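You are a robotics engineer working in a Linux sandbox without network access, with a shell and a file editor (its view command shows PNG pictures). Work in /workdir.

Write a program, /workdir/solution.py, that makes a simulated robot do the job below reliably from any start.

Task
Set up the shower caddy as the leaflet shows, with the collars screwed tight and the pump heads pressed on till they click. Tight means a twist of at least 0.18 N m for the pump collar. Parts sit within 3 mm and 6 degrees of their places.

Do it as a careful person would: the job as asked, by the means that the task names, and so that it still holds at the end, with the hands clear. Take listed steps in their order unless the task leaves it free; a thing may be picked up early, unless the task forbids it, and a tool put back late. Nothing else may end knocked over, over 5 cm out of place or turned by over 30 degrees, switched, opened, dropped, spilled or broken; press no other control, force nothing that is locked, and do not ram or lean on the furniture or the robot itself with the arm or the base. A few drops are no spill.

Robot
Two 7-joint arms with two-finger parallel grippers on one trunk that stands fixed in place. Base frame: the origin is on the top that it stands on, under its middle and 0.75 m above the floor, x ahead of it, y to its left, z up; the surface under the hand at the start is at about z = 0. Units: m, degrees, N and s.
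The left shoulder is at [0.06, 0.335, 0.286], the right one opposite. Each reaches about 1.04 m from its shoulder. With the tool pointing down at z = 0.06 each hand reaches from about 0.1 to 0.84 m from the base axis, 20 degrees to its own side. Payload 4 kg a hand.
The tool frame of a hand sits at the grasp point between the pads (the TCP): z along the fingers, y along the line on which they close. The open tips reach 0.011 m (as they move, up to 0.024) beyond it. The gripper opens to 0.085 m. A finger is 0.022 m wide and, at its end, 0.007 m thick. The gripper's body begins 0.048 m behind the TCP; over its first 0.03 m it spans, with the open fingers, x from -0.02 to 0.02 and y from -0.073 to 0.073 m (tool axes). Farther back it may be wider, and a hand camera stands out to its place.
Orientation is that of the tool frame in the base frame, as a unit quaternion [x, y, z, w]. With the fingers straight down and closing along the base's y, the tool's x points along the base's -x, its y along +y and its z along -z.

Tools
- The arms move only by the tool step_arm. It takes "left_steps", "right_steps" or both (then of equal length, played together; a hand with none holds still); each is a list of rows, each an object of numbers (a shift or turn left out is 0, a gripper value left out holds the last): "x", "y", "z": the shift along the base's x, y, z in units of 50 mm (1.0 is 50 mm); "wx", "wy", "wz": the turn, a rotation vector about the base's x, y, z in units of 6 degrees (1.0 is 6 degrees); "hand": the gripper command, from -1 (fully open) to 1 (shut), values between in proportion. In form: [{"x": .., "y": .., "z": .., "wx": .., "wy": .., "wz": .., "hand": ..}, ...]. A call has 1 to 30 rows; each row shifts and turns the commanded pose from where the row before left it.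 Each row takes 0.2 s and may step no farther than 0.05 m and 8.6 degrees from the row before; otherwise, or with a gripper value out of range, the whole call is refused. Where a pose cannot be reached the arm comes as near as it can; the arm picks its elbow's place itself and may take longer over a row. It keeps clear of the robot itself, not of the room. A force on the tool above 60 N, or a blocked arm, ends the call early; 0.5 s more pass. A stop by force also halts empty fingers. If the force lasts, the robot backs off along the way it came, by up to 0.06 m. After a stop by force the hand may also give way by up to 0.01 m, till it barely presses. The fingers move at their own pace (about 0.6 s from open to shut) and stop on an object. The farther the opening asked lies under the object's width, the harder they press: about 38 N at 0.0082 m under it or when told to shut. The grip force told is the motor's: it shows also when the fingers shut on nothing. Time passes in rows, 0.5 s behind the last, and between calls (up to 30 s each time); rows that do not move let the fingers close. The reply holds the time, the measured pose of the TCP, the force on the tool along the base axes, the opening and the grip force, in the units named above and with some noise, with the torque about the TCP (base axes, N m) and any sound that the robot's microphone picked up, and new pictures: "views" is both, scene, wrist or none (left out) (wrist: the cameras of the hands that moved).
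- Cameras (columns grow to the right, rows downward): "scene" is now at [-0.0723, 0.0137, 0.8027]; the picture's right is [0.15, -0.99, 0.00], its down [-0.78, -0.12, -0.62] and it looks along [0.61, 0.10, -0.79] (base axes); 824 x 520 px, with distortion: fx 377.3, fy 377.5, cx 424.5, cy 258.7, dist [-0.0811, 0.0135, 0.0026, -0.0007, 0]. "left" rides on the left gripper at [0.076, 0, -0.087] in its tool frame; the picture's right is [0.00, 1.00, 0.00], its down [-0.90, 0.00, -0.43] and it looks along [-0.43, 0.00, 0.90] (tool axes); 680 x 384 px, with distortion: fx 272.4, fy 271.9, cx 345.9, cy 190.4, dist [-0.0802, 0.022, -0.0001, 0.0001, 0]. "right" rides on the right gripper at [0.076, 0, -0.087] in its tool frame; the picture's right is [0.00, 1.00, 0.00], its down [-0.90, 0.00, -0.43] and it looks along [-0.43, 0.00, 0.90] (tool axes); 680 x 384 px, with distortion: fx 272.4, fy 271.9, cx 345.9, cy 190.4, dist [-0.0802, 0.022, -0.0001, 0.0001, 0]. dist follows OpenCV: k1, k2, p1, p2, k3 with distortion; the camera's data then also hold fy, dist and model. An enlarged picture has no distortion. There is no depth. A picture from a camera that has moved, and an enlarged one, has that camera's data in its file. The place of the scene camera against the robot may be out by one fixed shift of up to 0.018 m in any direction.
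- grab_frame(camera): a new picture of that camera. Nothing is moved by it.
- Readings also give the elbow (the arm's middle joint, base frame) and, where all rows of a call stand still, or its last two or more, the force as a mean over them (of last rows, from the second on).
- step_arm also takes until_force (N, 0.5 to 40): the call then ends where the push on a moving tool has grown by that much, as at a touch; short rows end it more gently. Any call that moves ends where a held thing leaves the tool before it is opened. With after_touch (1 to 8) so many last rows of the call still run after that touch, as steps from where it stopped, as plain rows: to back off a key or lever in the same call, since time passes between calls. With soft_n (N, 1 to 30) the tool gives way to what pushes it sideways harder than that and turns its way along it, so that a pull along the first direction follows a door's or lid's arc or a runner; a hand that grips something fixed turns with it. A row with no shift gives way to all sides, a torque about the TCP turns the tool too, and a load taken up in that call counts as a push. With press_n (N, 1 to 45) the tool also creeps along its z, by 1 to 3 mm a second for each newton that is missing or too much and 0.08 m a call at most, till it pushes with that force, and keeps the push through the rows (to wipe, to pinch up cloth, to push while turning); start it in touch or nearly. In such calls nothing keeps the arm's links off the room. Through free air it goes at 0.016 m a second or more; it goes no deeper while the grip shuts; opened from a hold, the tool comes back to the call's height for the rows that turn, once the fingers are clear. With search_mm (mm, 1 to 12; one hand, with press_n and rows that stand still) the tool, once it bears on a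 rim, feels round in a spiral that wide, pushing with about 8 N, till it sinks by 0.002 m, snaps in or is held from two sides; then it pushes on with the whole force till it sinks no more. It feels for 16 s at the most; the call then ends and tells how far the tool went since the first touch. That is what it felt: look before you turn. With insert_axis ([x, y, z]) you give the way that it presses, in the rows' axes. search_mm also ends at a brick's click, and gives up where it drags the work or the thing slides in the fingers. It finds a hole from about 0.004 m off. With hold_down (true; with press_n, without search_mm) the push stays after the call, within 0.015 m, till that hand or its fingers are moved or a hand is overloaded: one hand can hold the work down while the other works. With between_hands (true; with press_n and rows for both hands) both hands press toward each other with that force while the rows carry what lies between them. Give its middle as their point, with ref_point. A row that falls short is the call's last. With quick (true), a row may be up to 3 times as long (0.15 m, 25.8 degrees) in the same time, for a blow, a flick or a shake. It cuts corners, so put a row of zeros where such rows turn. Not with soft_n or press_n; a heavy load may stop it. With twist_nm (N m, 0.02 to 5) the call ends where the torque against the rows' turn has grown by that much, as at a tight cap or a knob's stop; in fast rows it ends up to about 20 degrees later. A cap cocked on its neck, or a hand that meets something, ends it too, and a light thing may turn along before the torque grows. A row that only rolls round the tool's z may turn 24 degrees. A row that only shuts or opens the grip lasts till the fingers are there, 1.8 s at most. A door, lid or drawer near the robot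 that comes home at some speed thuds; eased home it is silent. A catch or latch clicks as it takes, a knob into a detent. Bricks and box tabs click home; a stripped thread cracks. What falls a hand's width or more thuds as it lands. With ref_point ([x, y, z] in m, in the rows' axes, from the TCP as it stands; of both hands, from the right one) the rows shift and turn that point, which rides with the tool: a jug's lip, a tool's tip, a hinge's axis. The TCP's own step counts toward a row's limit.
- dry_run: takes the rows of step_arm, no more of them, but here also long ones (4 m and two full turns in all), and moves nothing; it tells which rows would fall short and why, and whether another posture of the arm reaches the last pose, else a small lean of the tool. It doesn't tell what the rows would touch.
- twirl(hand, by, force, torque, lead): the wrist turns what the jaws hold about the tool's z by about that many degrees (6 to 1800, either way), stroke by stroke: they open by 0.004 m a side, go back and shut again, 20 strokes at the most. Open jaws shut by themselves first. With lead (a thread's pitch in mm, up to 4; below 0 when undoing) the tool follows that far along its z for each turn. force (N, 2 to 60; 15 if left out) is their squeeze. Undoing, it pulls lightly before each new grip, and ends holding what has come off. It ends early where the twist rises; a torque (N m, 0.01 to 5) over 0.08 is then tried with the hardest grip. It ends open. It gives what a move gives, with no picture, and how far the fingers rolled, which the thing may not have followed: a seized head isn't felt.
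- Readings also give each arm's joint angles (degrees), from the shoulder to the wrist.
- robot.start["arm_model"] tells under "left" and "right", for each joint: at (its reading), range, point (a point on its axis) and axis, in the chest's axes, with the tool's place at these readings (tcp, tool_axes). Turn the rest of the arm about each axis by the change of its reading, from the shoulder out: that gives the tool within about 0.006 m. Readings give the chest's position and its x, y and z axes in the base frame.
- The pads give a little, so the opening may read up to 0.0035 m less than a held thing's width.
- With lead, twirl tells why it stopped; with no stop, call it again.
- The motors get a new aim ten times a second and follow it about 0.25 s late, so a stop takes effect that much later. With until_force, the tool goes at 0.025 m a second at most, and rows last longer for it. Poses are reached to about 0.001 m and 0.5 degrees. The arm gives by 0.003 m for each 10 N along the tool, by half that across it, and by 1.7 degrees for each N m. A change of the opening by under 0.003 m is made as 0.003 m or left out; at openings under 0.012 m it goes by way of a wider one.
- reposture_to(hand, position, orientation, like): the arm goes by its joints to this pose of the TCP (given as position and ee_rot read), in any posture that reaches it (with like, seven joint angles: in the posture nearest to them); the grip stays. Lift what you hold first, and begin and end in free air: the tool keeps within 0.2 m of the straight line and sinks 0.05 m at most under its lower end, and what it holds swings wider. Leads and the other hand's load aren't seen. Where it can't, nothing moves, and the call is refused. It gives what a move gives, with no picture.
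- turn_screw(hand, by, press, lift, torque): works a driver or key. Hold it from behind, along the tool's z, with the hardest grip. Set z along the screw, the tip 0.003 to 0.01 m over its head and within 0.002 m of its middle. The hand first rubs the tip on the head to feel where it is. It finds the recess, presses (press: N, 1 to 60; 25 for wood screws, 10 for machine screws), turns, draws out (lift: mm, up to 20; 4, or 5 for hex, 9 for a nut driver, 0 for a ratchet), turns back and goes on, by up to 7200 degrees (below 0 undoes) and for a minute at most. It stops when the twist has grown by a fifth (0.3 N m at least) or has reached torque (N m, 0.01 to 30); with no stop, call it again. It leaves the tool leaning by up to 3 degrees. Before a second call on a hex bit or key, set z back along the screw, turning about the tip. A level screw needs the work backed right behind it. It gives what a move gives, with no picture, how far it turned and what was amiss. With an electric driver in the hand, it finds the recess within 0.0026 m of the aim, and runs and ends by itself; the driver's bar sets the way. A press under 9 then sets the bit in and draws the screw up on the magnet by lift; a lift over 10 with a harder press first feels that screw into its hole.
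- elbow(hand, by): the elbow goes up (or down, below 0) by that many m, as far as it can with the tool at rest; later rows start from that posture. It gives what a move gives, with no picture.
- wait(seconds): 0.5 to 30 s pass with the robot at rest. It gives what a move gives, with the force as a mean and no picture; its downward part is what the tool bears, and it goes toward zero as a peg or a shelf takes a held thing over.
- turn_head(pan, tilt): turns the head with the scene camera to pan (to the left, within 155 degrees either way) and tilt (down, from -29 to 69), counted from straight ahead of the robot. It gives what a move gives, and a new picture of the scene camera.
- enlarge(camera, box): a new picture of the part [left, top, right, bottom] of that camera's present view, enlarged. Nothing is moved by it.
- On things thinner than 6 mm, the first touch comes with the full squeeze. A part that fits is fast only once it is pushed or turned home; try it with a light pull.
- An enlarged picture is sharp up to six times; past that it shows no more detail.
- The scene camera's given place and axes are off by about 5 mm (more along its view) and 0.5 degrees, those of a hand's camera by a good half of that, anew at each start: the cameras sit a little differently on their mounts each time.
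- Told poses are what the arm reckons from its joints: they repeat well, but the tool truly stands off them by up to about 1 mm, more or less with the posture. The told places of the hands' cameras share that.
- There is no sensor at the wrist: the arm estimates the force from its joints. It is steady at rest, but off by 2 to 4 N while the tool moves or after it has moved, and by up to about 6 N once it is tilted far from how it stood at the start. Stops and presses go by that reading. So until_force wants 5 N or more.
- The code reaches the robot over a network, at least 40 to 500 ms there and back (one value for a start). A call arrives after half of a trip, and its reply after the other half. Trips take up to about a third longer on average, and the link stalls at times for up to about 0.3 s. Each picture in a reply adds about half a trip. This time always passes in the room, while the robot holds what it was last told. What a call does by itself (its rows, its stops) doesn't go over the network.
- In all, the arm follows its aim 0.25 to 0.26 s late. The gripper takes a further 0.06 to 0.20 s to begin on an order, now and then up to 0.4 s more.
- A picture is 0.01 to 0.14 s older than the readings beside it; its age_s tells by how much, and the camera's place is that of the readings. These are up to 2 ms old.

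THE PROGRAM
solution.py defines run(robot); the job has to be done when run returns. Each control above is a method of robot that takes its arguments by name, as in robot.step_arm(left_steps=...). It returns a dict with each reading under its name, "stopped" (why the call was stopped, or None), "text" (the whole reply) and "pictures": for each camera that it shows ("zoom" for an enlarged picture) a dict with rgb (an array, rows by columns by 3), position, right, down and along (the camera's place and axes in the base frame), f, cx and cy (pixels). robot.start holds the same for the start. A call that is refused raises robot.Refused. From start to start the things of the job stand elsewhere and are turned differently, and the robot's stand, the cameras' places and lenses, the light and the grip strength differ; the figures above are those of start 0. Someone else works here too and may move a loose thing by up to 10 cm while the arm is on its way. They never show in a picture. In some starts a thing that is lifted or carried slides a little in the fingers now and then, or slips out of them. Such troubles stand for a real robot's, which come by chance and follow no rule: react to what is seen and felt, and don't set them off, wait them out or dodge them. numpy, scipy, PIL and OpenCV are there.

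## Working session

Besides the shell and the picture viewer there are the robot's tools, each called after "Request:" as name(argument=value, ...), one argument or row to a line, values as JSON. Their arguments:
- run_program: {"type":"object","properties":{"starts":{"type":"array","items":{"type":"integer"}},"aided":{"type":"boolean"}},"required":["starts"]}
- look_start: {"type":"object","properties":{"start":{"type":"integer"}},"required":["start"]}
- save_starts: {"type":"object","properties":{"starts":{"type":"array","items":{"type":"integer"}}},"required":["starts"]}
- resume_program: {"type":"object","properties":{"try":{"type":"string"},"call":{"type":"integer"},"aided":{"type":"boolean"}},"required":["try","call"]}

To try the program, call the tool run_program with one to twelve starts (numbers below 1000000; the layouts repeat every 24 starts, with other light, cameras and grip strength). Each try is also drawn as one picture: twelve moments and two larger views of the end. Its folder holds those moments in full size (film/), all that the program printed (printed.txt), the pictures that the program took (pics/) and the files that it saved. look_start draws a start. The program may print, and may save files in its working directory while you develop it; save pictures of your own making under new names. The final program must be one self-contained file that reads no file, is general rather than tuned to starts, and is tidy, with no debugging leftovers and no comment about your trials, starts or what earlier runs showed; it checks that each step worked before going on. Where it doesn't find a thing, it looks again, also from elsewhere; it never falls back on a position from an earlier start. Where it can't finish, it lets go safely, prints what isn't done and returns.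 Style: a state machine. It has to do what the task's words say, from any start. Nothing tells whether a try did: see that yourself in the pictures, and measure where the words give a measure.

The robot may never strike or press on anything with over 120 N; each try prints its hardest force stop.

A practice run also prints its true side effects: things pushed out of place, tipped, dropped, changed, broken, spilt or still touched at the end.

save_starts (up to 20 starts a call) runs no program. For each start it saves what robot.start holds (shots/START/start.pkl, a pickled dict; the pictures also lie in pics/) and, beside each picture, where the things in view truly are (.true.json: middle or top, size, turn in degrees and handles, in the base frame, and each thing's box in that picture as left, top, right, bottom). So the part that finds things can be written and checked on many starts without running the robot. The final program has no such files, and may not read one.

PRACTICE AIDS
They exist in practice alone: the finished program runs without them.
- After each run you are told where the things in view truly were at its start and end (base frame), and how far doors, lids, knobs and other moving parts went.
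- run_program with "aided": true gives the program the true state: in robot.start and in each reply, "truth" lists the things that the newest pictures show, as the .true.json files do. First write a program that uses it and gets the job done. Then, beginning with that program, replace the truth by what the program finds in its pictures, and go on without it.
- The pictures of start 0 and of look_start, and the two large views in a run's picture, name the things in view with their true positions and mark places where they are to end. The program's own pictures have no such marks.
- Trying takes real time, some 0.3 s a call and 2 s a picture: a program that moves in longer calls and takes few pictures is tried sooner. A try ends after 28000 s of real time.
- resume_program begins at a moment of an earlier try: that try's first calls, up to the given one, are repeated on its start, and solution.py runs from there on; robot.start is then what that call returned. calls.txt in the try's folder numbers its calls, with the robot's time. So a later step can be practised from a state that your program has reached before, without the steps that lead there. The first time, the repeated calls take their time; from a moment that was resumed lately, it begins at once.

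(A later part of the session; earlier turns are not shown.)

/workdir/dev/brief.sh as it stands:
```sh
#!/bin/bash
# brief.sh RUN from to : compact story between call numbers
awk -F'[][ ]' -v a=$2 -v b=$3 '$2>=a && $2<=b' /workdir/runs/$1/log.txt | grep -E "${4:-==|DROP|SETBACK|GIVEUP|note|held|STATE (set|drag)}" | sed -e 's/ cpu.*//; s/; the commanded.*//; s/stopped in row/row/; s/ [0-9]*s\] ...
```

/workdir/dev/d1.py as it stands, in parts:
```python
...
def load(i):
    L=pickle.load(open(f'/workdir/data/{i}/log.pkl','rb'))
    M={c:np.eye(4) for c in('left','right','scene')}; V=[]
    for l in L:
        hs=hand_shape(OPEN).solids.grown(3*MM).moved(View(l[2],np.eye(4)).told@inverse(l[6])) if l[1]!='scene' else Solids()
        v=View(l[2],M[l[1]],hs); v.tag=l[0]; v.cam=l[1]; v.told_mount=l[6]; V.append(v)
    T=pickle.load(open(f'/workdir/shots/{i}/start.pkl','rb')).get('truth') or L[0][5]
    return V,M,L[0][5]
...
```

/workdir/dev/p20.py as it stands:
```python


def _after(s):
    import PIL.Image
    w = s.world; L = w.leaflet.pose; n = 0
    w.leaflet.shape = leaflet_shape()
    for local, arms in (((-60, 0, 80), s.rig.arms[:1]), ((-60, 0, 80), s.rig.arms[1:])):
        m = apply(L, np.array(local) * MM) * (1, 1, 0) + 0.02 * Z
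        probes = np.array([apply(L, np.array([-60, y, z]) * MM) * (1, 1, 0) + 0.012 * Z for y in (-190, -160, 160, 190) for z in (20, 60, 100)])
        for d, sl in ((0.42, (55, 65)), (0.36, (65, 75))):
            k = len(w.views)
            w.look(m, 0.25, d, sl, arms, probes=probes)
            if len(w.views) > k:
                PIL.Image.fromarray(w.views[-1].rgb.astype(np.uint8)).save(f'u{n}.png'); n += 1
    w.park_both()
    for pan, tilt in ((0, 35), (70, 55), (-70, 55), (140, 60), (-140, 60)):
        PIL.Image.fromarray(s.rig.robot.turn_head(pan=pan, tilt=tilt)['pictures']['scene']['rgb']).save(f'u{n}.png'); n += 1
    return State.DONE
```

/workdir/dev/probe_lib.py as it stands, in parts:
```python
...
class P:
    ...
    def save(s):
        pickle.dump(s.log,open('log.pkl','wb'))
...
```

View /workdir/scratch/o.png

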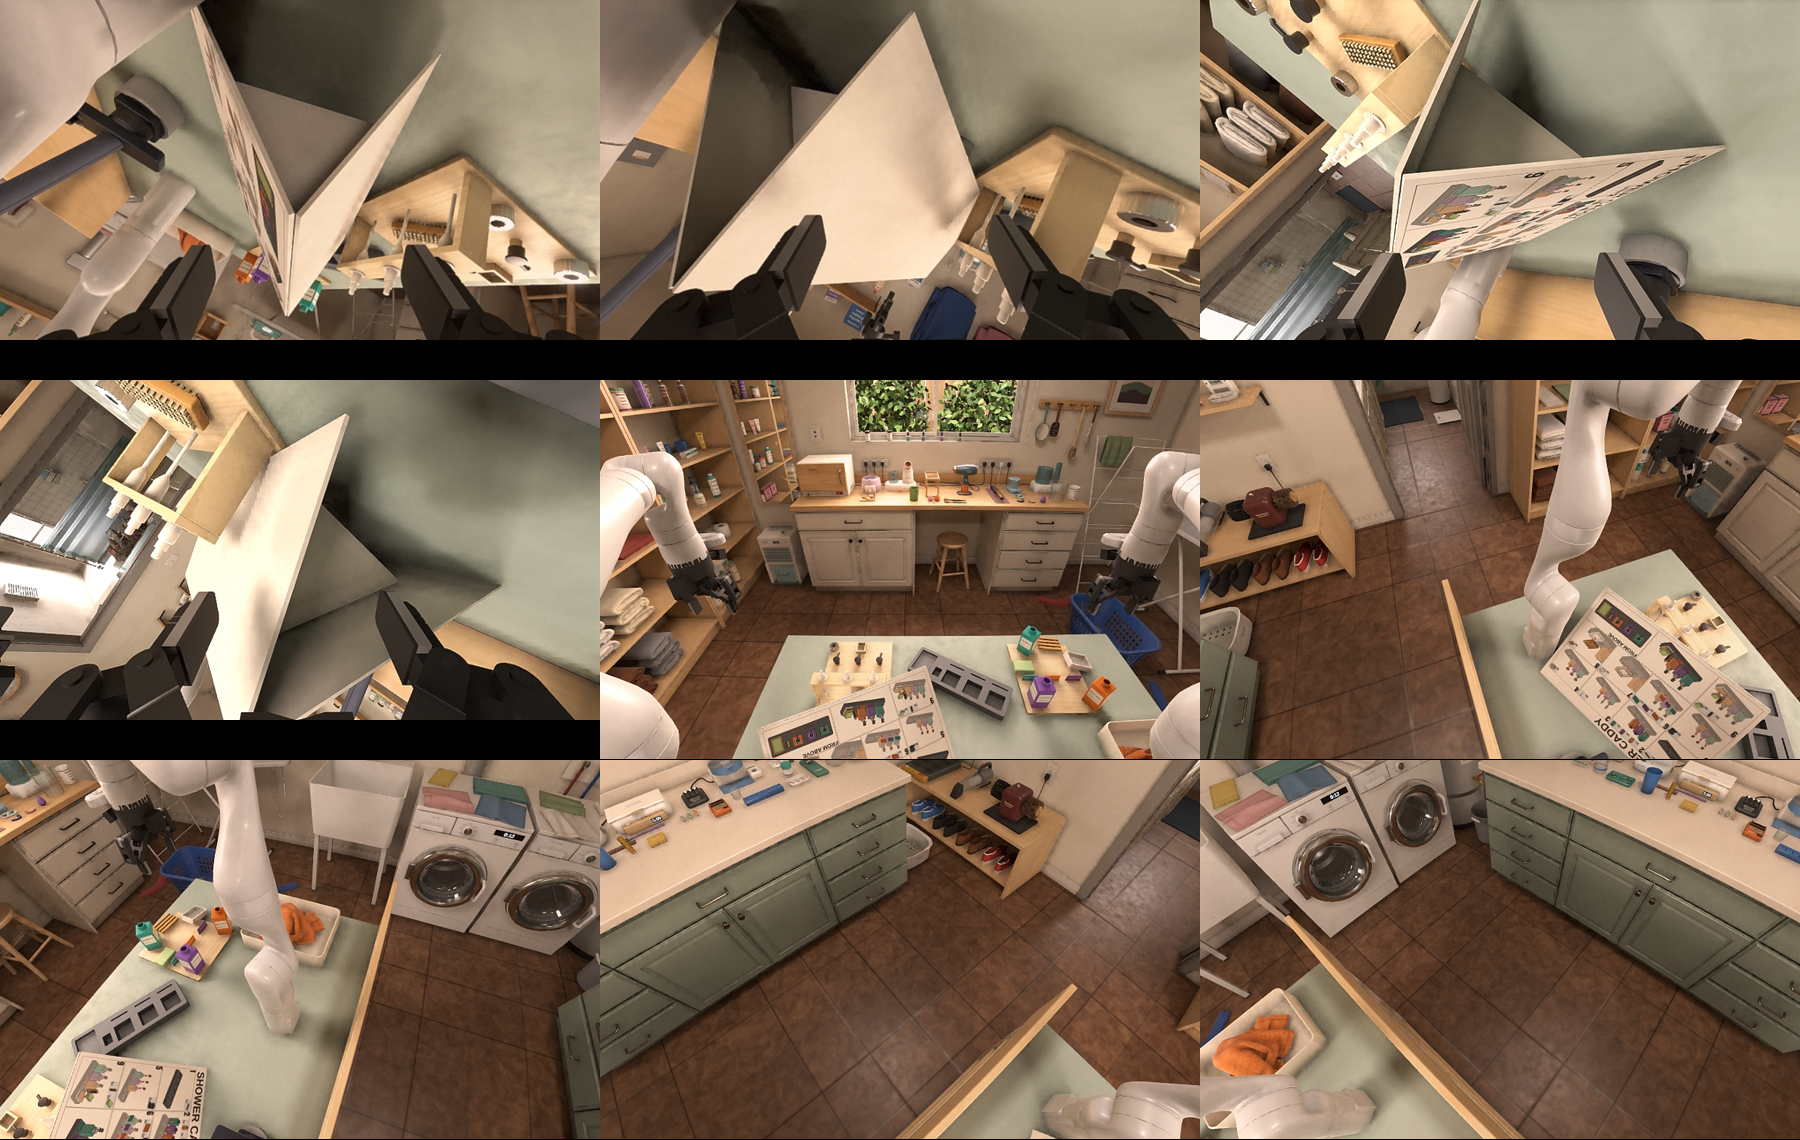

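```bash
cd /workdir; python3 -c "
from PIL import Image
import numpy as np
im=Image.new('RGB',(1600,904))
for i in range(4):
    a=Image.open(f'runs/022_start9/u{i}.png'); print(a.size); a=Image.fromarray((255*(np.array(a)/255)**0.6).astype('uint8')).resize((800,452)).rotate(180); im.paste(a,(800*(i%2),452*(i//2)))
im.save('scratch/o.png')"; cat runs/021_start9/printed.txt | tail -5; python3 - <<'EOF'
import pickle
R=pickle.load(open('/workdir/runs/021_start9/rec.pkl','rb'))
import collections
seen=collections.OrderedDict()
for r in R:
    if r[0]=='view' and r[9]:
        for t in r[9]:
            if 'collar' in t['name'] or t['name'] not in ('shower caddy','refill bottle','pump tube','name plate','drip dish','soap grid','olive soap','hand brush','pump head'):
                seen.setdefault((t['name'],tuple(t['centre'])),r[1])
for k,v in seen.items(): print(k,v)
EOF
```

```text
(680, 385)
(680, 385)
(680, 385)
(680, 385)
purple bottle: the right arm was stopped: stopped in row 8 (right hand): the held thing left the tool; the commanded pose is now the measured one
collar: it is not to be found
GIVEUP collar
head: dropped on purpose
the caddy is set up
('pump collar', (0.616, 0.29, 0.019)) 5
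('pump collar', (0.617, 0.29, 0.019)) 152
('pump collar', (0.401, -0.256, 0.173)) 183
('pump collar', (0.401, -0.256, 0.124)) 189
('pump collar', (0.401, -0.256, 0.115)) 199
```

View /workdir/scratch/o.png

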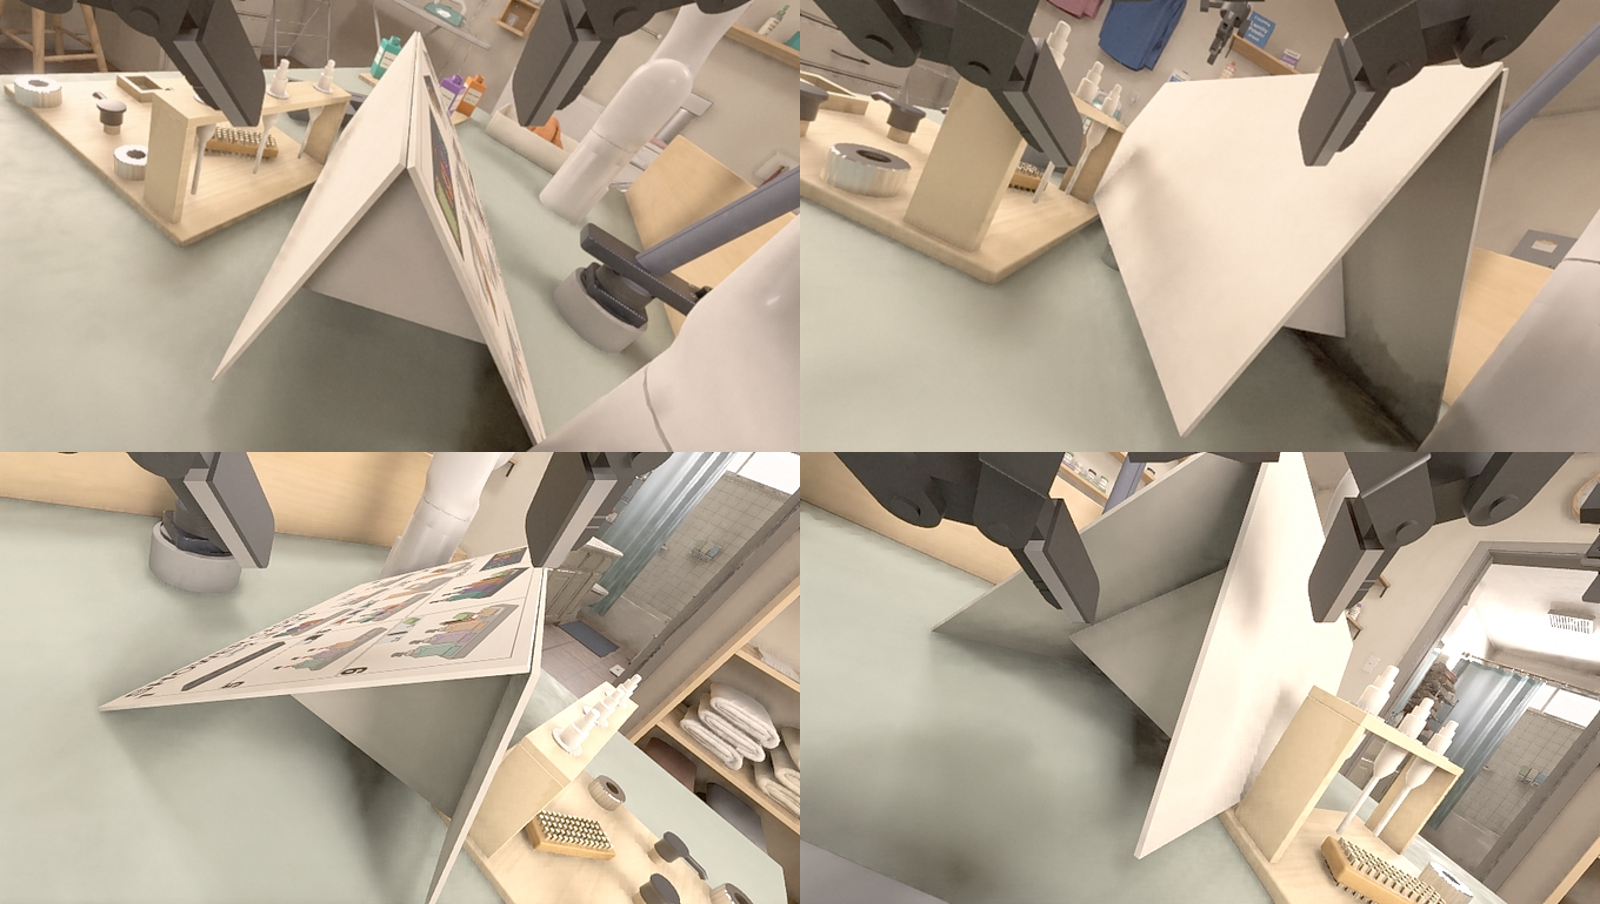

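```bash
cd /workdir; python3 -c "
from PIL import Image
import numpy as np
im=Image.new('RGB',(1400,600))
a=Image.open('runs/022_start9/u1.png').rotate(180); a=Image.fromarray((255*(np.array(a)/255)**0.7).astype('uint8')); im.paste(a.crop((220,180,325,270)).resize((700,600),Image.LANCZOS),(0,0))
a=Image.open('runs/022_start9/u3.png').rotate(180); a=Image.fromarray((255*(np.array(a)/255)**0.5).astype('uint8')); im.paste(a.crop((245,205,350,295)).resize((700,600),Image.LANCZOS),(700,0))
im.save('scratch/o.png')"
```

```text
(no output)
```

View /workdir/scratch/o.png

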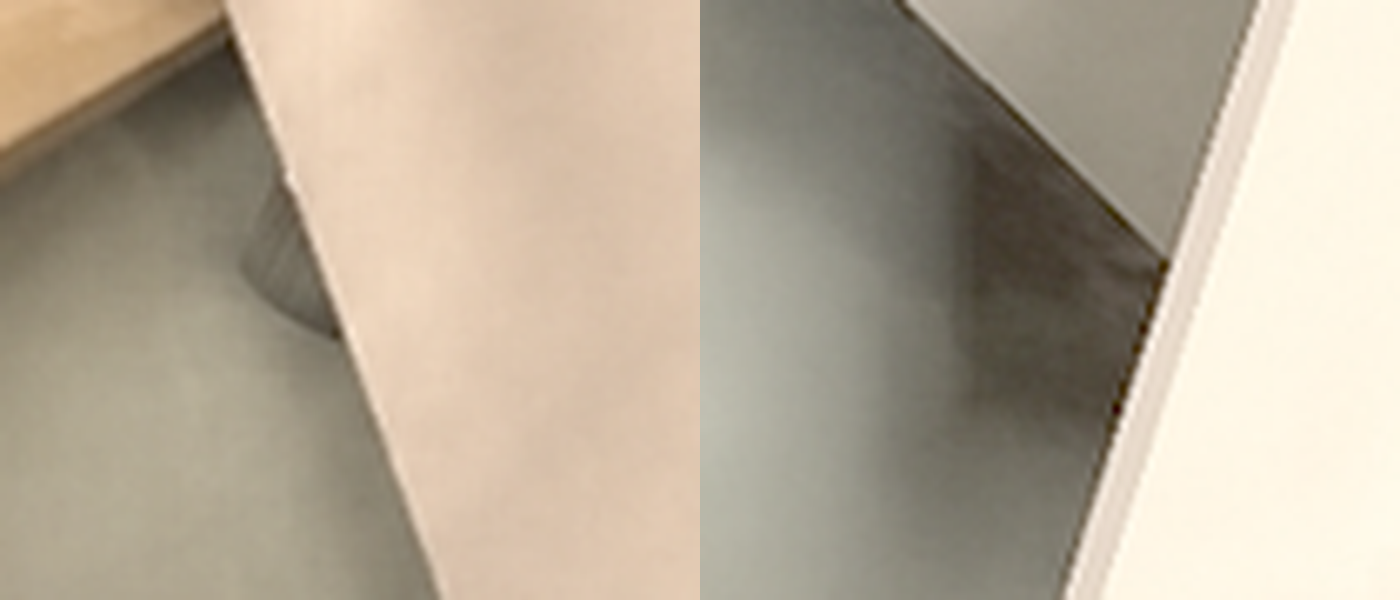

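```bash
cd /workdir
sed -n '/^class Space/,$p' src/f_planning.py | sed '/^def viewpoints/,/^$/d'
```

```text
class Space:
    """Clearance checks of one arm against fixed solids and the table."""

    def __init__(self, arm, solids):
        self.arm, self.kinematics, self.solids = arm, arm.kinematics, solids

    def __add__(self, solids):
        return Space(self.arm, self.solids + solids)

    def gaps(self, tools, points):
        """Distances from anything of points that ride with the tool, poses by points."""
        flat = apply(tools, points).reshape(-1, 3)
        gaps = flat[:, 2].copy()
        extents = np.einsum("nij,nj->ni", np.abs(self.solids.poses[:, :3, :3]), self.solids.halves) + 0.03
        lows, highs = self.solids.poses[:, :3, 3] - extents, self.solids.poses[:, :3, 3] + extents
        near = ((lows < flat.max(0)) & (highs > flat.min(0))).all(1)
        for group in (near & (highs[:, 2] < 0.09), near & (highs[:, 2] >= 0.09)):
            if group.any():
                close = ((flat > lows[group].min(0)) & (flat < highs[group].max(0))).all(1)
                gaps[close] = np.minimum(gaps[close], self.solids.only(group).distances(flat[close]).min(0))
        return gaps.reshape(len(tools), -1)

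    def arm_gaps(self, tools, elbows=None):
        points = self.kinematics.link_points(tools, self.kinematics.elbows(tools) if elbows is None else elbows)
        flat = points.reshape(-1, 3)
        gaps = np.minimum(self.solids.distances(flat).min(0, initial=1), flat[:, 2])
        return gaps.reshape(len(tools), -1).min(1) - 0.055

    def room(self, tools, opening):
        """The least room over the poses, as a share of what is needed; the first is tried alone, to fail fast."""
        points, needs = hand_points(round(opening, 3))
        room = (self.gaps(tools[:1], points) / needs).min()
        if room > TIGHTEST:
            room = min(room, (self.gaps(tools, points) / needs).min(), self.arm_gaps(tools[[0, -1]]).min() / 0.015)
        return room


def posture_cost(kinematics, tools):
    """Zero for easy poses, rising toward the joints' limits; inf beyond them."""
    joints, margin = kinematics.solve(tools)
    cost = np.exp(-np.maximum(margin, 0) / 8) + np.abs(joints[..., 6]) / 400 + 0.4 * np.exp(-(joints[..., 5] / 15) ** 2)
    return np.where(margin > 0, cost + np.maximum(angle_between(tools[..., :3, 2], -Z) - 20, 0) / 50, np.inf)


def crowding(room):
    return 2.5 * np.exp(1.8 * (TIGHTEST - room)) if room > TIGHTEST else np.inf


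@dataclass(order=True)
class Station:
    """Where an arm takes or leaves a part."""
    cost: float
    arm: Arm = field(compare=False)
    grip: Grip = field(compare=False)
    tool: np.ndarray = field(compare=False)
    opening: float = field(compare=False)  # to come or go with
    back: float = field(compare=False)  # the straight way along the fingers without the part
    rise: float = field(compare=False)  # the straight way up or down with it

    @property
    def clear(self):
        return backed(self.tool, self.back)

    @property
    def above(self):
        return raised(self.tool, self.rise)


@dataclass(order=True)
class Plan:
    """One arm's move of a part; after a hand-over, then is the other arm's. With no leave it is only picked up."""
    cost: float
    part: Thing = field(compare=False)
    grasp: np.ndarray = field(compare=False)  # the tool in the part's frame
    take: Station = field(compare=False)
    leave: Station = field(compare=False, default=None)
    then: "Plan" = field(compare=False, default=None)

    @property
    def arm(self):
        return self.take.arm

    @property
    def goal(self):
        return self.leave.tool @ inverse(self.grasp)


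class Stations:
    """All the tool poses for some grips on a part at some poses, checked for room when they are asked for."""

    def __init__(self, space, choices, poses, rise, margin):
        self.space, self.choices, self.rise = space, choices, rise
        self.tools = poses @ np.array([grip.tool for grip in choices])[:, None]
        self.backs = np.array([grip.depth + margin for grip in choices])
        self.bounds = sum(posture_cost(space.kinematics, tools) for tools in
                          (self.tools, backed(self.tools, self.backs[:, None]), raised(self.tools, rise))) / 3
        self.bounds += np.array([[grip.cost / 2] for grip in choices])
        self.best = functools.lru_cache(maxsize=None)(self.cheapest)

    def checked(self, index, variant):
        """The station for one grip and pose with the best opening, or None if there is no room."""
        space, grip, tool, back = self.space, self.choices[index], self.tools[index, variant], self.backs[index]
        shut = space.room(raised(tool, np.linspace(0, self.rise, 4)), grip.width)
        best, least = None, np.inf
        for extra, cost in ((0.016, 0), (0.009, 0.4), (0.005, 1.3)) if shut > TIGHTEST else ():
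            opening = round(min(grip.width + extra, OPEN), 3)
            room = min(shut, space.room(backed(tool, back * np.linspace(0, 1, 5) ** 1.5), opening))
            if cost + crowding(room) < least:
                best, least = opening, cost + crowding(room)
            if room > 0.9 * min(shut, 2):
                break
        if best is None:
            return None
        eye = (backed(tool, back / 2) @ space.arm.mount)[:3, 3]
        hidden = space.solids.hide(eye, dome(apply(tool, tip_reach(grip.width) * Z) + 0.005 * Z, 0.018)).mean()
        return Station(self.bounds[index, variant] + least + 1.5 * hidden, space.arm, grip, tool, best, back, self.rise)

    def cheapest(self, index):
        best = None
        for variant in np.argsort(self.bounds[index]):
            if self.bounds[index, variant] >= (best.cost - 0.25 if best else np.inf):
                break
            best = min(filter(None, (best, self.checked(index, variant))), default=None)
        return best

    def each_grip(self):
        return sorted(filter(None, map(self.best, range(len(self.choices)))))

    def each_pose(self):
        return sorted(filter(None, (self.checked(*where) for where in np.argwhere(np.isfinite(self.bounds)))))


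def transfers(part, takes, leaves, whim=0.0, extra=0.0):
    """Plans for one arm to move a part between two sets of stations, cheapest first; whim varies the order."""
    count = len(leaves.choices)
    extras = extra + whim * RANDOM.exponential(size=count)
    bounds = extras + takes.bounds[:count].min(1) + leaves.bounds.min(1)
    ready = []
    for index in np.argsort(bounds)[:np.isfinite(bounds).sum()]:
        while ready and ready[0].cost < bounds[index] + 0.4:
            yield heapq.heappop(ready)
        take = takes.best(index)
        leave = take and leaves.best(index)
        if leave:
            cost = extras[index] + take.cost + leave.cost
            heapq.heappush(ready, Plan(cost, part, inverse(part.pose) @ take.tool, take, leave))
    yield from sorted(ready)


def in_air(arm, grip, tool):
    """A station with nothing under the part, as for a hand-over."""
    return Station(0, arm, grip, tool, round(min(grip.width + 0.012, OPEN), 3), grip.depth + 0.025, 0)


def mutual_room(first, second):
    """The room that each of two hands on one part has, coming or going past the other, less 2 mm for errors."""
    rooms = []
    for one, other in ((first, second), (second, first)):
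        solids = hand_shape(round(other.grip.width, 3)).solids.moved(other.tool)
        for opening, by in ((one.grip.width, 0), (one.opening, 0), (one.opening, 0.015), (one.opening, one.back)):
            points, needs = hand_points(round(opening, 3))
            rooms.append(((solids.distances(apply(backed(one.tool, by), points)).min(0) - 2 * MM) / needs).min())
            if rooms[-1] < TIGHTEST:
                return 0
    return min(rooms)


def hand_overs(part, kind, takes, leaves, spaces, whim=0.0):
    """Plans in which one arm takes the part and the other puts it in its place."""
    symmetries = kind.symmetries[::max(len(kind.symmetries) // 8, 1)]
    grasps = np.reshape([symmetries @ leave.grip.tool for leave in leaves], (-1, 4, 4))
    leaves = [leave for leave in leaves for _ in symmetries]
    probes = np.array([apply(grasp, hand_probes(leave.grip.width)) for grasp, leave in zip(grasps, leaves)])
    pairs = []
    for take in takes if leaves else ():
        grasp = inverse(part.pose) @ take.tool
        solids = hand_shape(round(take.grip.width, 3)).solids.moved(grasp)
        gaps = solids.distances(probes.reshape(-1, 3)).min(0).reshape(len(probes), -1).min(1)
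        pairs += [(take.cost + leaves[i].cost + 3 * np.exp(-gaps[i] / 0.008) + whim * RANDOM.exponential(),
                   take, in_air(take.arm, take.grip, grasp), in_air(leaves[i].arm, leaves[i].grip, grasps[i]), leaves[i])
                  for i in np.argsort(-gaps)[:min((gaps > 0.005).sum(), 12)] if leaves[i].arm is not take.arm]
    for cost, take, give, receive, leave in sorted(pairs, key=lambda pair: pair[0])[:600]:
        if mutual_room(give, receive) > TIGHTEST:
            place = meeting_place(give, receive, spaces)
            if place is not None:
                then = Plan(cost, part, receive.tool, replace(receive, tool=place @ receive.tool), leave)
                yield Plan(cost, part, give.tool, take, replace(give, tool=place @ give.tool), then)


def meeting_place(give, receive, spaces):
    """A pose of the part in the air at which both arms hold it with ease, or None."""
    places = frame(RANDOM.uniform((0.3, -0.2, 0.18), (0.65, 0.2, 0.34), (2000, 3)),
                   Rotation.random(2000, RANDOM).as_matrix())
    cost = 2 * places[:, 2, 3] + sum(posture_cost(hand.arm.kinematics, places @ tool) / 2
                                     for hand in (give, receive) for tool in (hand.tool, hand.clear))
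    for place in places[np.argsort(cost)[:min(np.isfinite(cost).sum(), 25)]]:
        if all(spaces[one.arm].room(place @ np.array([one.tool, one.clear]), one.opening) > 2
               and Space(one.arm, other.arm.solids_at(place @ other.tool)).arm_gaps((place @ one.tool)[None]) > 0.04
               for one, other in ((give, receive), (receive, give))):
            return place
    return None


def resting_places(part, table, around):
    """Poses in which a part could be put down on free table: upright if it stands so, else the lowest first."""
    shape = part.shape
    grid = np.array(list(itertools.product(spaced(0.2, 0.8, 0.04), spaced(-0.6, 0.6, 0.04), [0.01])))
    room = np.minimum(around.distances(grid).min(0), table.inset(grid) - 0.05) - shape.radius
    cost = norm(grid - part.middle) + norm(grid - (0.42, 0, 0)) - 5 * np.minimum(room, 0.07)
    places = grid[np.argsort(cost + 9 * (room < 0.02))[:12:3]]
    rests = frame(rotation=ON_ANY_FACE) @ frame(-shape.middle)
    heights = -apply(rests, shape.hull)[..., 2].min(1)
    foot = shape.hull[shape.hull[:, 2] < shape.hull[:, 2].min() + MM]
    stands = np.ptp(foot[:, :2], axis=0).min() > 0.6 * heights[0]
    for i, place in itertools.product(np.argsort(heights - stands * (np.arange(len(rests)) == 0)), places):
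        yield frame(np.r_[place[:2], heights[i]]) @ yawed(12) @ rests[i]


def dense(start, end, extra_turns=0):
    """Close poses along a straight move."""
    length, angle = sweep(start, end, extra_turns, np.ones(1))[1]
    return sweep(start, end, extra_turns, np.linspace(0, 1, int(length / 0.014 + angle / 6) + 2))[0]


@dataclass
class Route:
    poses: np.ndarray  # one for each row
    joints: np.ndarray  # at its end


def plan_route(space, start, joints, goal, opening, load=np.zeros((0, 3)), tries=40):
    """A clear way between two poses, as low and direct as can be found; else None."""
    points, needs = hand_points(round(opening, 3), coarse=True)
    points, needs = np.vstack([points, load]), np.r_[needs, np.full(len(load), 2 * MM)]
    ends = np.array([start, goal])
    spare = np.minimum(np.minimum((space.gaps(ends, points) - needs).min(1), space.arm_gaps(ends)), 0.015)

    def leg(first, joints, last):
        change = difference(first, last)
        if norm(change) < 1e-4:
            return Route(np.zeros((0, 4, 4)), joints)
        plumb = norm(np.delete(change, 2)) < 1e-4
        for extra_turns in (0, -np.sign(joints[6]) * space.kinematics.side):
            tools = dense(first, last, extra_turns)
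            away = np.array([norm(apply(tools, points[::40]) - apply(end, points[::40])).mean(1) for end in ends])
            wanted = np.minimum((spare[:, None] - 2 * MM + 0.15 * away).min(0), 0 if plumb and not extra_turns else 0.015)
            if len(tools) > 80 or any(((space.gaps(tools[i:i + 8], points) - needs).min(1) < wanted[i:i + 8]).any()
                                      for i in range(0, len(tools), 8)):
                return None
            tracked = space.kinematics.track(joints, tools)
            if tracked:
                clear = (space.arm_gaps(tools, tracked[1]) > wanted).all()
                return Route(paced(first, last, extra_turns), tracked[0]) if clear else None
        return None

    def up_to(pose, height):
        return raised(pose, max(height - pose[2, 3], 0))

    def wander(pose):
        """A random pose higher up, perhaps farther back, to the side, leaning less or turned."""
        back, aside, upright, turned = RANDOM.random(4) < (0.4, 0.5, 0.5, 0.3)
        shift = aside * RANDOM.normal(size=3) * (0.07, 0.07, 0) - back * RANDOM.uniform(0, 0.1) * pose[:3, 2]
        swing = np.radians(angle_between(pose[:3, 2], -Z)) * unit(np.cross(pose[:3, 2], -Z))
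        pose = nudged(pose, np.r_[shift, upright * RANDOM.uniform(0.2, 1.2) * swing]) @ at(yaw=turned * RANDOM.normal() * 70)
        return up_to(pose, min(pose[2, 3] + RANDOM.uniform(0, 0.22), 0.45))

    def joins(first, last):
        joints, margins = space.kinematics.solve(np.array([first, last]))
        return margins[1] > 0 and leg(first, joints[0], last)

    def detours():
        yield []
        for height in np.arange(min(start[2, 3], goal[2, 3]) + 0.02, 0.46, 0.03):
            yield [up_to(start, height), up_to(goal, height)]
        trees = [[start]], [[goal]]  # the clear chains of poses that lead away from each end
        for side in [0, 1] * tries:
            chain, far = (tree[RANDOM.integers(len(tree))] for tree in (trees[side], trees[1 - side]))
            via = wander(chain[-1])
            if len(chain) < 4 and joins(chain[-1], via):
                trees[side].append(chain + [via])
                if joins(far[-1], via):
                    yield (chain[1:] + [via] + far[:0:-1])[::1 - 2 * side]

    for vias in detours():
        stops, legs = [start, *vias, goal], [Route(np.zeros((0, 4, 4)), joints)]
        for first, last in zip(stops, stops[1:]):
            legs.append(leg(first, legs[-1].joints, last))
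            if legs[-1] is None:
                break
        else:
            return Route(np.concatenate([route.poses for route in legs]), legs[-1].joints)
    return None


def rehearse(plan, spaces, giver=Solids()):
    """Whether the arms get through the whole plan from where they are."""
    arm, take, leave, shape = plan.arm, plan.take, plan.leave, plan.part.shape
    space, joints = spaces[arm], arm.joints
    if not arm.load:
        crowded = space + giver + shape.solids.moved(take.tool @ inverse(plan.grasp))
        way = plan_route(crowded, arm.tool, joints, take.clear, take.opening)
        lifted = way and arm.kinematics.track(
            way.joints, np.concatenate([dense(take.clear, take.tool), dense(take.tool, take.above)]))
        if not lifted or not leave:
            return bool(lifted)
        joints = lifted[0]
    way = plan_route(space, take.above, joints, leave.above, take.grip.width, apply(inverse(plan.grasp), shape.cloud))
    done = way and arm.kinematics.track(
        way.joints, np.concatenate([dense(leave.above, leave.tool), dense(leave.tool, leave.clear)]))
    return bool(done) and (not plan.then or rehearse(plan.then, spaces, arm.solids_at(leave.tool)))


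def drags(part, kind, spaces, table):
    """Ways to slide a part that can't be taken to where it can, under the fingertips: arm, first and last pose."""
    cloud, middle = apply(part.pose, part.shape.cloud), part.middle
    close = cloud[norm((cloud - middle)[:, :2]) < 0.016]
    tip = np.r_[middle[:2], close[:, 2].max()]
    angles = np.array(list(itertools.product(range(0, 360, 20), (-50, -35, -20, 0, 20, 35, 50))), float)
    tools = backed(frame(tip, turn(Z, angles[:, 0]) @ DOWN @ turn(Y, angles[:, 1])), tip_reach(SHUT))
    tools = raised(tools, 0.011 * np.abs(np.sin(np.radians(angles[:, 1]))))
    shifts = np.concatenate([length * yawed(16)[:, :3, 0] for length in (0.025, 0.045, 0.08)])
    order = norm((middle + shifts)[:, :2] - (0.45, 0)) + 0.8 * norm(shifts) + RANDOM.uniform(0, 0.01, len(shifts))
    cloud[:, 2] = np.maximum(cloud[:, 2], cloud[:, 2].min() + 5 * MM)
    tools = tools[[any(space.room(tool[None], SHUT) > 1 for space in spaces.values()) for tool in tools]]
    for shift, (arm, space) in itertools.product(shifts[np.argsort(order)], spaces.items()) if len(tools) else ():
        gaps = space.gaps(frame(np.linspace(0, 1, 6)[:, None] * shift), cloud)
        if gaps.min() < min(gaps[0].min() - MM, 3 * MM) or table.inset(middle + shift) < part.shape.radius:
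            continue
        takes = kind.takes(space, shifted(part.pose, shift))
        if not any(takes.best(index) for index in np.argsort(takes.bounds.min(1))[:60]):
            continue
        cost = sum(posture_cost(space.kinematics, raised(ends, by))
                   for ends in (tools, shifted(tools, shift)) for by in (0, 0.025))
        for tool in tools[np.argsort(cost)[:min(np.isfinite(cost).sum(), 12)]]:
            if (space.room(np.array([tool, shifted(tool, shift / 2), shifted(tool, shift)]), SHUT) > 1
                    and plan_route(space + part.solids, arm.tool, arm.joints, raised(tool, 0.025), SHUT, tries=10)):
                yield arm, tool, shifted(tool, shift)
```

```bash
cd /workdir; sed -n '1,/^class Space/p' src/f_planning.py
```

```text
# ------------------------------------------------------------------ planning

LEANS = (0, 7, 13, 17, 21, 25, 33, 42, 51, 60, 70, 80, 90, 100, 110, 120, 130, 140, 152, 166, 180)
TIGHTEST = 0.6  # the least share of the room that each part of the hand should have
SHUT = 0.003  # the opening at which the fingertips serve as one


def yawed(count):
    return frame(rotation=turn(Z, np.arange(count) * 360 / count))


def backed(tools, by):
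    return shifted(tools, -np.asarray(by)[..., None] * tools[..., :3, 2])


def raised(tools, by):
    return shifted(tools, np.asarray(by)[..., None] * Z)


@dataclass
class Grip:
    """One way to hold a part."""
    tool: np.ndarray  # in the part's frame
    width: float
    cost: float
    depth: float = 0.0  # how far the fingers reach past the part's nearest point

    def measured(self, shape):
        cloud, tip = apply(inverse(self.tool), shape.cloud), tip_reach(self.width)
        return replace(self, depth=tip - cloud[np.abs(cloud[:, 0]) < 0.016, 2].min(initial=tip))


def grips(point, width, yaws, reach, spots, cost=0.0, axes=np.eye(3)):
    """Grips about a point (mm), leaning up to reach degrees; spots: (across, from the tip, cost) on the pad."""
    leans = sorted({wrapped(sign * lean) for lean in LEANS for sign in (-1, 1) if lean <= reach})
    return [Grip(frame(np.array(point) * MM, axes @ turn(Z, yaw) @ DOWN @ turn(Y, lean))
                 @ at(across, 0, inset - tip_reach(width * MM) / MM), width * MM, cost + extra + min(abs(lean), 90) / 60)
            for yaw, lean, (across, inset, extra) in itertools.product(yaws, leans, spots)]


@dataclass
class Kind:
    """How one kind of part is handled."""
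    name: str
    shape: Shape
    symmetries: np.ndarray
    grips: list  # those with which it may be put in its place
    pickups: list  # further ones, to take it as it lies and hand it over
    lift: float = 0.035  # straight up, to get it out of any holder
    wobble: float = 0.7  # degrees by which it may rock between the pads
    play: float = 4 * MM  # how far to the side it may seem to be in its seat; wide where the seat confines it

    def __post_init__(self):
        self.grips, self.pickups = self.fitting(self.grips), self.fitting(self.pickups)

    def fitting(self, candidates):
        """The grips in which only the pads touch the part."""
        body, kept = self.shape.hollow or self.shape.solids, []
        for grip in candidates:
            points, needs = hand_points(round(grip.width + MM, 3))
            near = points[:, 2] > -0.11
            if (body.distances(apply(grip.tool, points[near])).min(0) > 0.6 * needs[near] - 0.7 * MM).all():
                kept.append(grip.measured(self.shape))
        return kept

    def takes(self, space, pose):
        """The stations at which an arm could take such a part at a pose."""
        return Stations(space, self.grips + self.pickups, pose @ self.symmetries, self.lift, 0.018)

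    def sits(self, pose, seat):
        """Whether a part at this pose is in that seat, with room left for the error of the measurement."""
        axes = [2] if len(self.symmetries) > 4 else [0, 2]
        angles = angle_between((seat @ self.symmetries)[:, :3, axes].swapaxes(1, 2), pose[:3, axes].T)
        shift = apply(pose, self.shape.middle) - apply(seat, self.shape.middle)
        return norm(shift[:2]) < self.play and abs(shift[2]) < 2.6 * MM and angles.max(1).min() < 4.5


def corners(inset, cost, across=5.5):
    return [(-across, inset, cost), (across, inset, cost)]


def make_kinds():
    """The kinds of parts by name; bottles and plates have one for each colour."""
    low = [(0, 7, 0), (0, 4.5, 0.4), (0, 2.5, 0.9)] + corners(4, 0.7)
    thin = [(0, 4, 0), (0, 2.5, 0.6)] + corners(3, 0.5) + corners(1, 1.2)
    deep = [(0, 14, 0), (0, 4, 0.8), (0, -8, 2)]
    on_end = turn(X, 90)  # makes the fingers close along the part's z

    def either_way_up(shape):
        return np.concatenate([yawed(2), yawed(2) @ shape.upset])

    def along(make, places):
        return [grip for place in places for grip in make(place)]

    kinds = [
        Kind("tube", tube_shape(), yawed(24),
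             grips((0, 0, 12), 14, [0], 140, [(0, 8, 0), (0, 5, 0.3)] + corners(5, 0.6)),
             grips((0, 0, -19), 16.3, [0], 140, [(0, 5, 0)] + corners(3, 0.4))
             + along(lambda z: grips((0, 0, z), 5, [0], 140, [(0, 2, 0)] + corners(2, 0.4), 1), (-56, -80)), lift=0.115),
        Kind("collar", collar_shape(), yawed(24),
             grips((0, 0, 9.5), 33.6, [0], 180, low + corners(1, 1.5)),
             grips((0, 0, 9.2), 18.5, [0, 180], 0, [(0, 10, 0), (0, 0, 0.3), (0, -6, 0.6)], 1.5, on_end), lift=0.045),
        Kind("head", head_shape(), yawed(1),
             grips((0, 0, 17), 23.5, [0, 180], 100, [(0, 12, 0), (0, 7, 0.4), (0, 4, 1)])
             + grips((0, 0, 17), 23.5, [-25, 25, 155, 205], 42, [(0, 12, 0)] + corners(6, 1.5, 6.5), 0.5),
             grips((0, 0, 5), 19, [0, 180], 180, [(0, 4, 0)] + corners(3, 0.3))
             + grips((0, 0, 9.7), 19.4, [0, 180], 180, [(0, 6, 0), (0, 1, 0.4)] + corners(-2.5, 1), 0.5, on_end)
             + along(lambda roll: grips((19, 0, 15.8), 6, [0, 180], 51, corners(3, 0) + corners(1.5, 0.4), 1,
                                        turn(X, roll)), range(0, 360, 15)), wobble=6),
        Kind("dish", dish_shape(), yawed(2),
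             along(lambda y: grips((0, y, 17), 58, [90], 60, low, abs(y) / 25), (-25, -12, 0, 12, 25))
             + grips((0, 40.5, 16), 4, [0, 180], 51, low, 2.5),
             along(lambda y: grips((0, y, 6), 58, [90], 180, low[:2], 0.5), (-28, 0, 28))
             + grips((27, 0, 16), 4, [90, -90], 51, low[:2], 2)),
        Kind("grid", grid_shape(), yawed(2),
             along(lambda y: grips((0, y, 12.5), 57.7, [90], 60, thin, abs(y) / 25), (-25, -12, 0, 12, 25)),
             along(lambda y: grips((0, y, 10.5), 57.7, [90], 180, thin, 0.5), (-30, 0, 30))),
        Kind("soap", soap_shape(), either_way_up(soap_shape()),
             grips((0, 0, 11), 44, [90], 100, low) + grips((0, 0, 11), 70, [0], 100, low, 0.8),
             along(lambda y: grips((0, y, 11), 44, [90], 180, low[:1]), (-22, 22))
             + along(lambda y: grips((0, y, 11), 22, [0], 180, low[:1], 0.5, on_end), (-20, 0, 20)), play=2.2 * MM),
        Kind("brush", brush_shape(), either_way_up(brush_shape()),
             grips((0, 0, 74), 32, [0], 140, [(0, 10, 0), (0, 5, 0.4), (0, 0, 1)])
             + grips((0, 0, 45), 32, [0], 140, [(0, 4, 1)]),
             grips((0, 0, 62), 21, [90], 180, [(0, 4, 0)], 2), wobble=4),
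    ]
    for colour in ORDER:
        kinds.append(Kind(
            colour + " bottle", bottle_shape(colour), yawed(4),
            along(lambda z: grips((0, 0, z), 50, [0], 140, deep, abs(z - 76) / 45), (84, 76, 62, 45, 20))
            + grips((0, 0, 105), 25.2, [0, 22, 45, 68], 100, [(0, 7, 0)] + corners(6, 0), 2), []))
        kinds.append(Kind(
            colour + " plate", plate_shape(colour), yawed(2),
            along(lambda z: grips((0, 0, z), 50, [90], 140, [(0, 7, 0), (0, 3.5, 0.6), (0, 1, 2)] + corners(6, 0.4)
                                  + corners(4, 1, 7.5), abs(z - 25) / 7), (18, 25, 31)),
            grips((0, 0, 30), 3.7, [0], 60, [(0, 3, 0)], 0.5) + grips((0, 0, 8), 50, [90], 180, [(0, 4, 0), (0, 1, 1)])
            + along(lambda z: grips((0, 0, z), 50, [90], 152, corners(1.5, 2, 8)), (8, 26))
            + grips((0, 0, 17), 34, [0, 180], 25, [(0, 1, 1)] + corners(0, 1.2), 0, on_end)))
    return {kind.name: kind for kind in kinds}


class Space:
```

```bash
cd /workdir; dev/brief.sh 021_start14 296 345 'head|feel|push|STATE' 190 | head -40; echo; dev/brief.sh 021_start9 400 900 'soap' 200
```

```text
[298] held head #[297,298] firm p0.53 loose p0.69 [-0.4,2.3,-1.6] [-8.1,0.8,1.0] SLID (0.67:1.1/0.65:1.2)
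[301] held head #[300,301] firm p0.68 loose p0.69 [0.1,-0.3,0.7] [0.4,0.0,-0.4] firm (0.77:1.1/0.55:1.2)
[302] feel met=False tool [538.9,-58.8,185.1] y18.2 t171.5 part [538.0,-57.2,158.1] y-162.8 t0.3 F[-2.5,1.4,1.1]
[303] feel met=True tool [539.5,-59.1,178.8] y18.1 t171.7 part [538.7,-57.6,151.8] y-162.8 t0.2 F[0.7,1.0,3.2]
[304] push (17,1.6) {} tool [540.5,-58.7,177.4] y18.2 t171.6 part [539.9,-57.1,150.4] y-162.8 t0.7 F[-2.2,-0.5,17.0]
[305] push (2,1.8) {} tool [539.7,-59.0,179.8] y18.1 t171.7 part [538.9,-57.5,152.8] y-162.8 t0.2 F[0.1,1.0,2.1]
[306] SETBACK head in lower : it does not go in
[306] STATE recover
[307] == head right cost 0.0 lean 8 w 23 from [538.8,-57.5,162.6] y-162.8 t0.2
[310] held head #[309,310] firm p0.72 loose p0.73 [-0.6,0.1,0.1] [0.1,-0.2,-0.2] firm (0.79:1.3/0.61:1.3)
[311] feel met=False tool [540.6,-58.7,186.2] y18.1 t171.6 part [539.2,-57.4,159.2] y-162.8 t0.3 F[-0.4,-0.2,0.8]
[312] feel met=True tool [539.4,-58.6,178.4] y18.1 t172.2 part [538.2,-57.5,151.4] y-162.7 t0.4 F[0.5,-1.2,2.2]
[313] push (17,1.6) {} tool [541.1,-58.1,177.2] y18.1 t172.1 part [540.1,-56.9,150.2] y-162.8 t0.6 F[-1.7,-1.7,17.3]
[314] push (2,1.8) {} tool [539.7,-58.8,177.1] y18.2 t172.2 part [538.5,-57.8,150.1] y-162.7 t0.4 F[0.5,-0.3,1.0]
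[318] sight head #[317,318] d[0.0,-0.1,1.0] r[-0.9,0.1,-0.4] p0.75 (0.75:1.5/0.71:1.7) c0.57
[318] STATE press
[320] feel met=True tool [539.0,-58.0,193.4] y16.8 t179.7 part F[0.1,-1.3,2.6]
[321] push (30,2) {} tool [540.2,-57.7,187.9] y16.9 t179.3 part F[-5.4,-5.2,30.2]
[322] push (2,1.8) {} tool [538.5,-58.8,188.3] y16.8 t179.9 part F[-0.9,-1.7,1.1]
[326] sight head #[325,326] d[0.2,0.4,0.3] r[-0.3,0.6,-0.5] p0.71 (0.72:1.5/0.66:1.7) c0.44
[330] feel met=False tool [685.0,-225.1,44.3] y45.9 t147.1 part F[1.7,0.4,2.6]
[334] STATE recover
[335] STATE take_stock
[339] sight head #[337,338,339] d[0.7,0.4,0.4] r[0.3,-0.3,0.1] p0.70 (0.69:1.8/0.61:0.6/0.00:0.0) c0.10 TRUE[1.2,0.8,0.5] t0 y-73.0
[339] sight head #[337,338,339] d[0.8,-0.4,0.2] r[-0.3,0.4,0.3] p0.77 (0.74:1.8/0.00:0.0/0.76:1.6) c0.35
[339] sight head #[337,338,339] d[0.7,-0.5,0.2] r[-0.8,0.3,-0.7] p0.79 (0.76:1.8/0.00:0.0/0.78:1.8) c0.44

[456] == soap right cost 0.5 lean 0 w 44 from [524.8,-385.3,10.5] y-3.6 t0.0
[459] sight soap #[458,459] d[-0.2,1.0,0.1] r[0.0,-0.0,-0.1] p0.62 (0.75:1.2/0.41:1.0) c0.63 TRUE[0.4,-1.8,1.3] t0 y176.0
[465] held soap #[464,465] firm p0.66 loose p0.67 [0.0,-0.1,-1.2] [-0.0,0.5,-0.3] firm (0.77:0.9/0.37:0.5) TRUE[1.1,-0.8,1.9] t0 y-121.0
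[471] sight soap #[470,471] d[1.1,-0.2,-0.5] r[0.9,-1.0,-0.6] p0.73 (0.81:1.2/0.55:0.8) c0.81 TRUE[1.4,-0.5,0.5] t0 y-122.0
[500] sight soap #[496,498,500] d[1.9,-0.8,-0.5] r[-0.5,-0.7,-0.8] p0.67 (0.65:1.2/0.63:1.2/0.64:1.0) c0.71 TRUE[0.4,-0.2,0.6] t0 y-122.0
```

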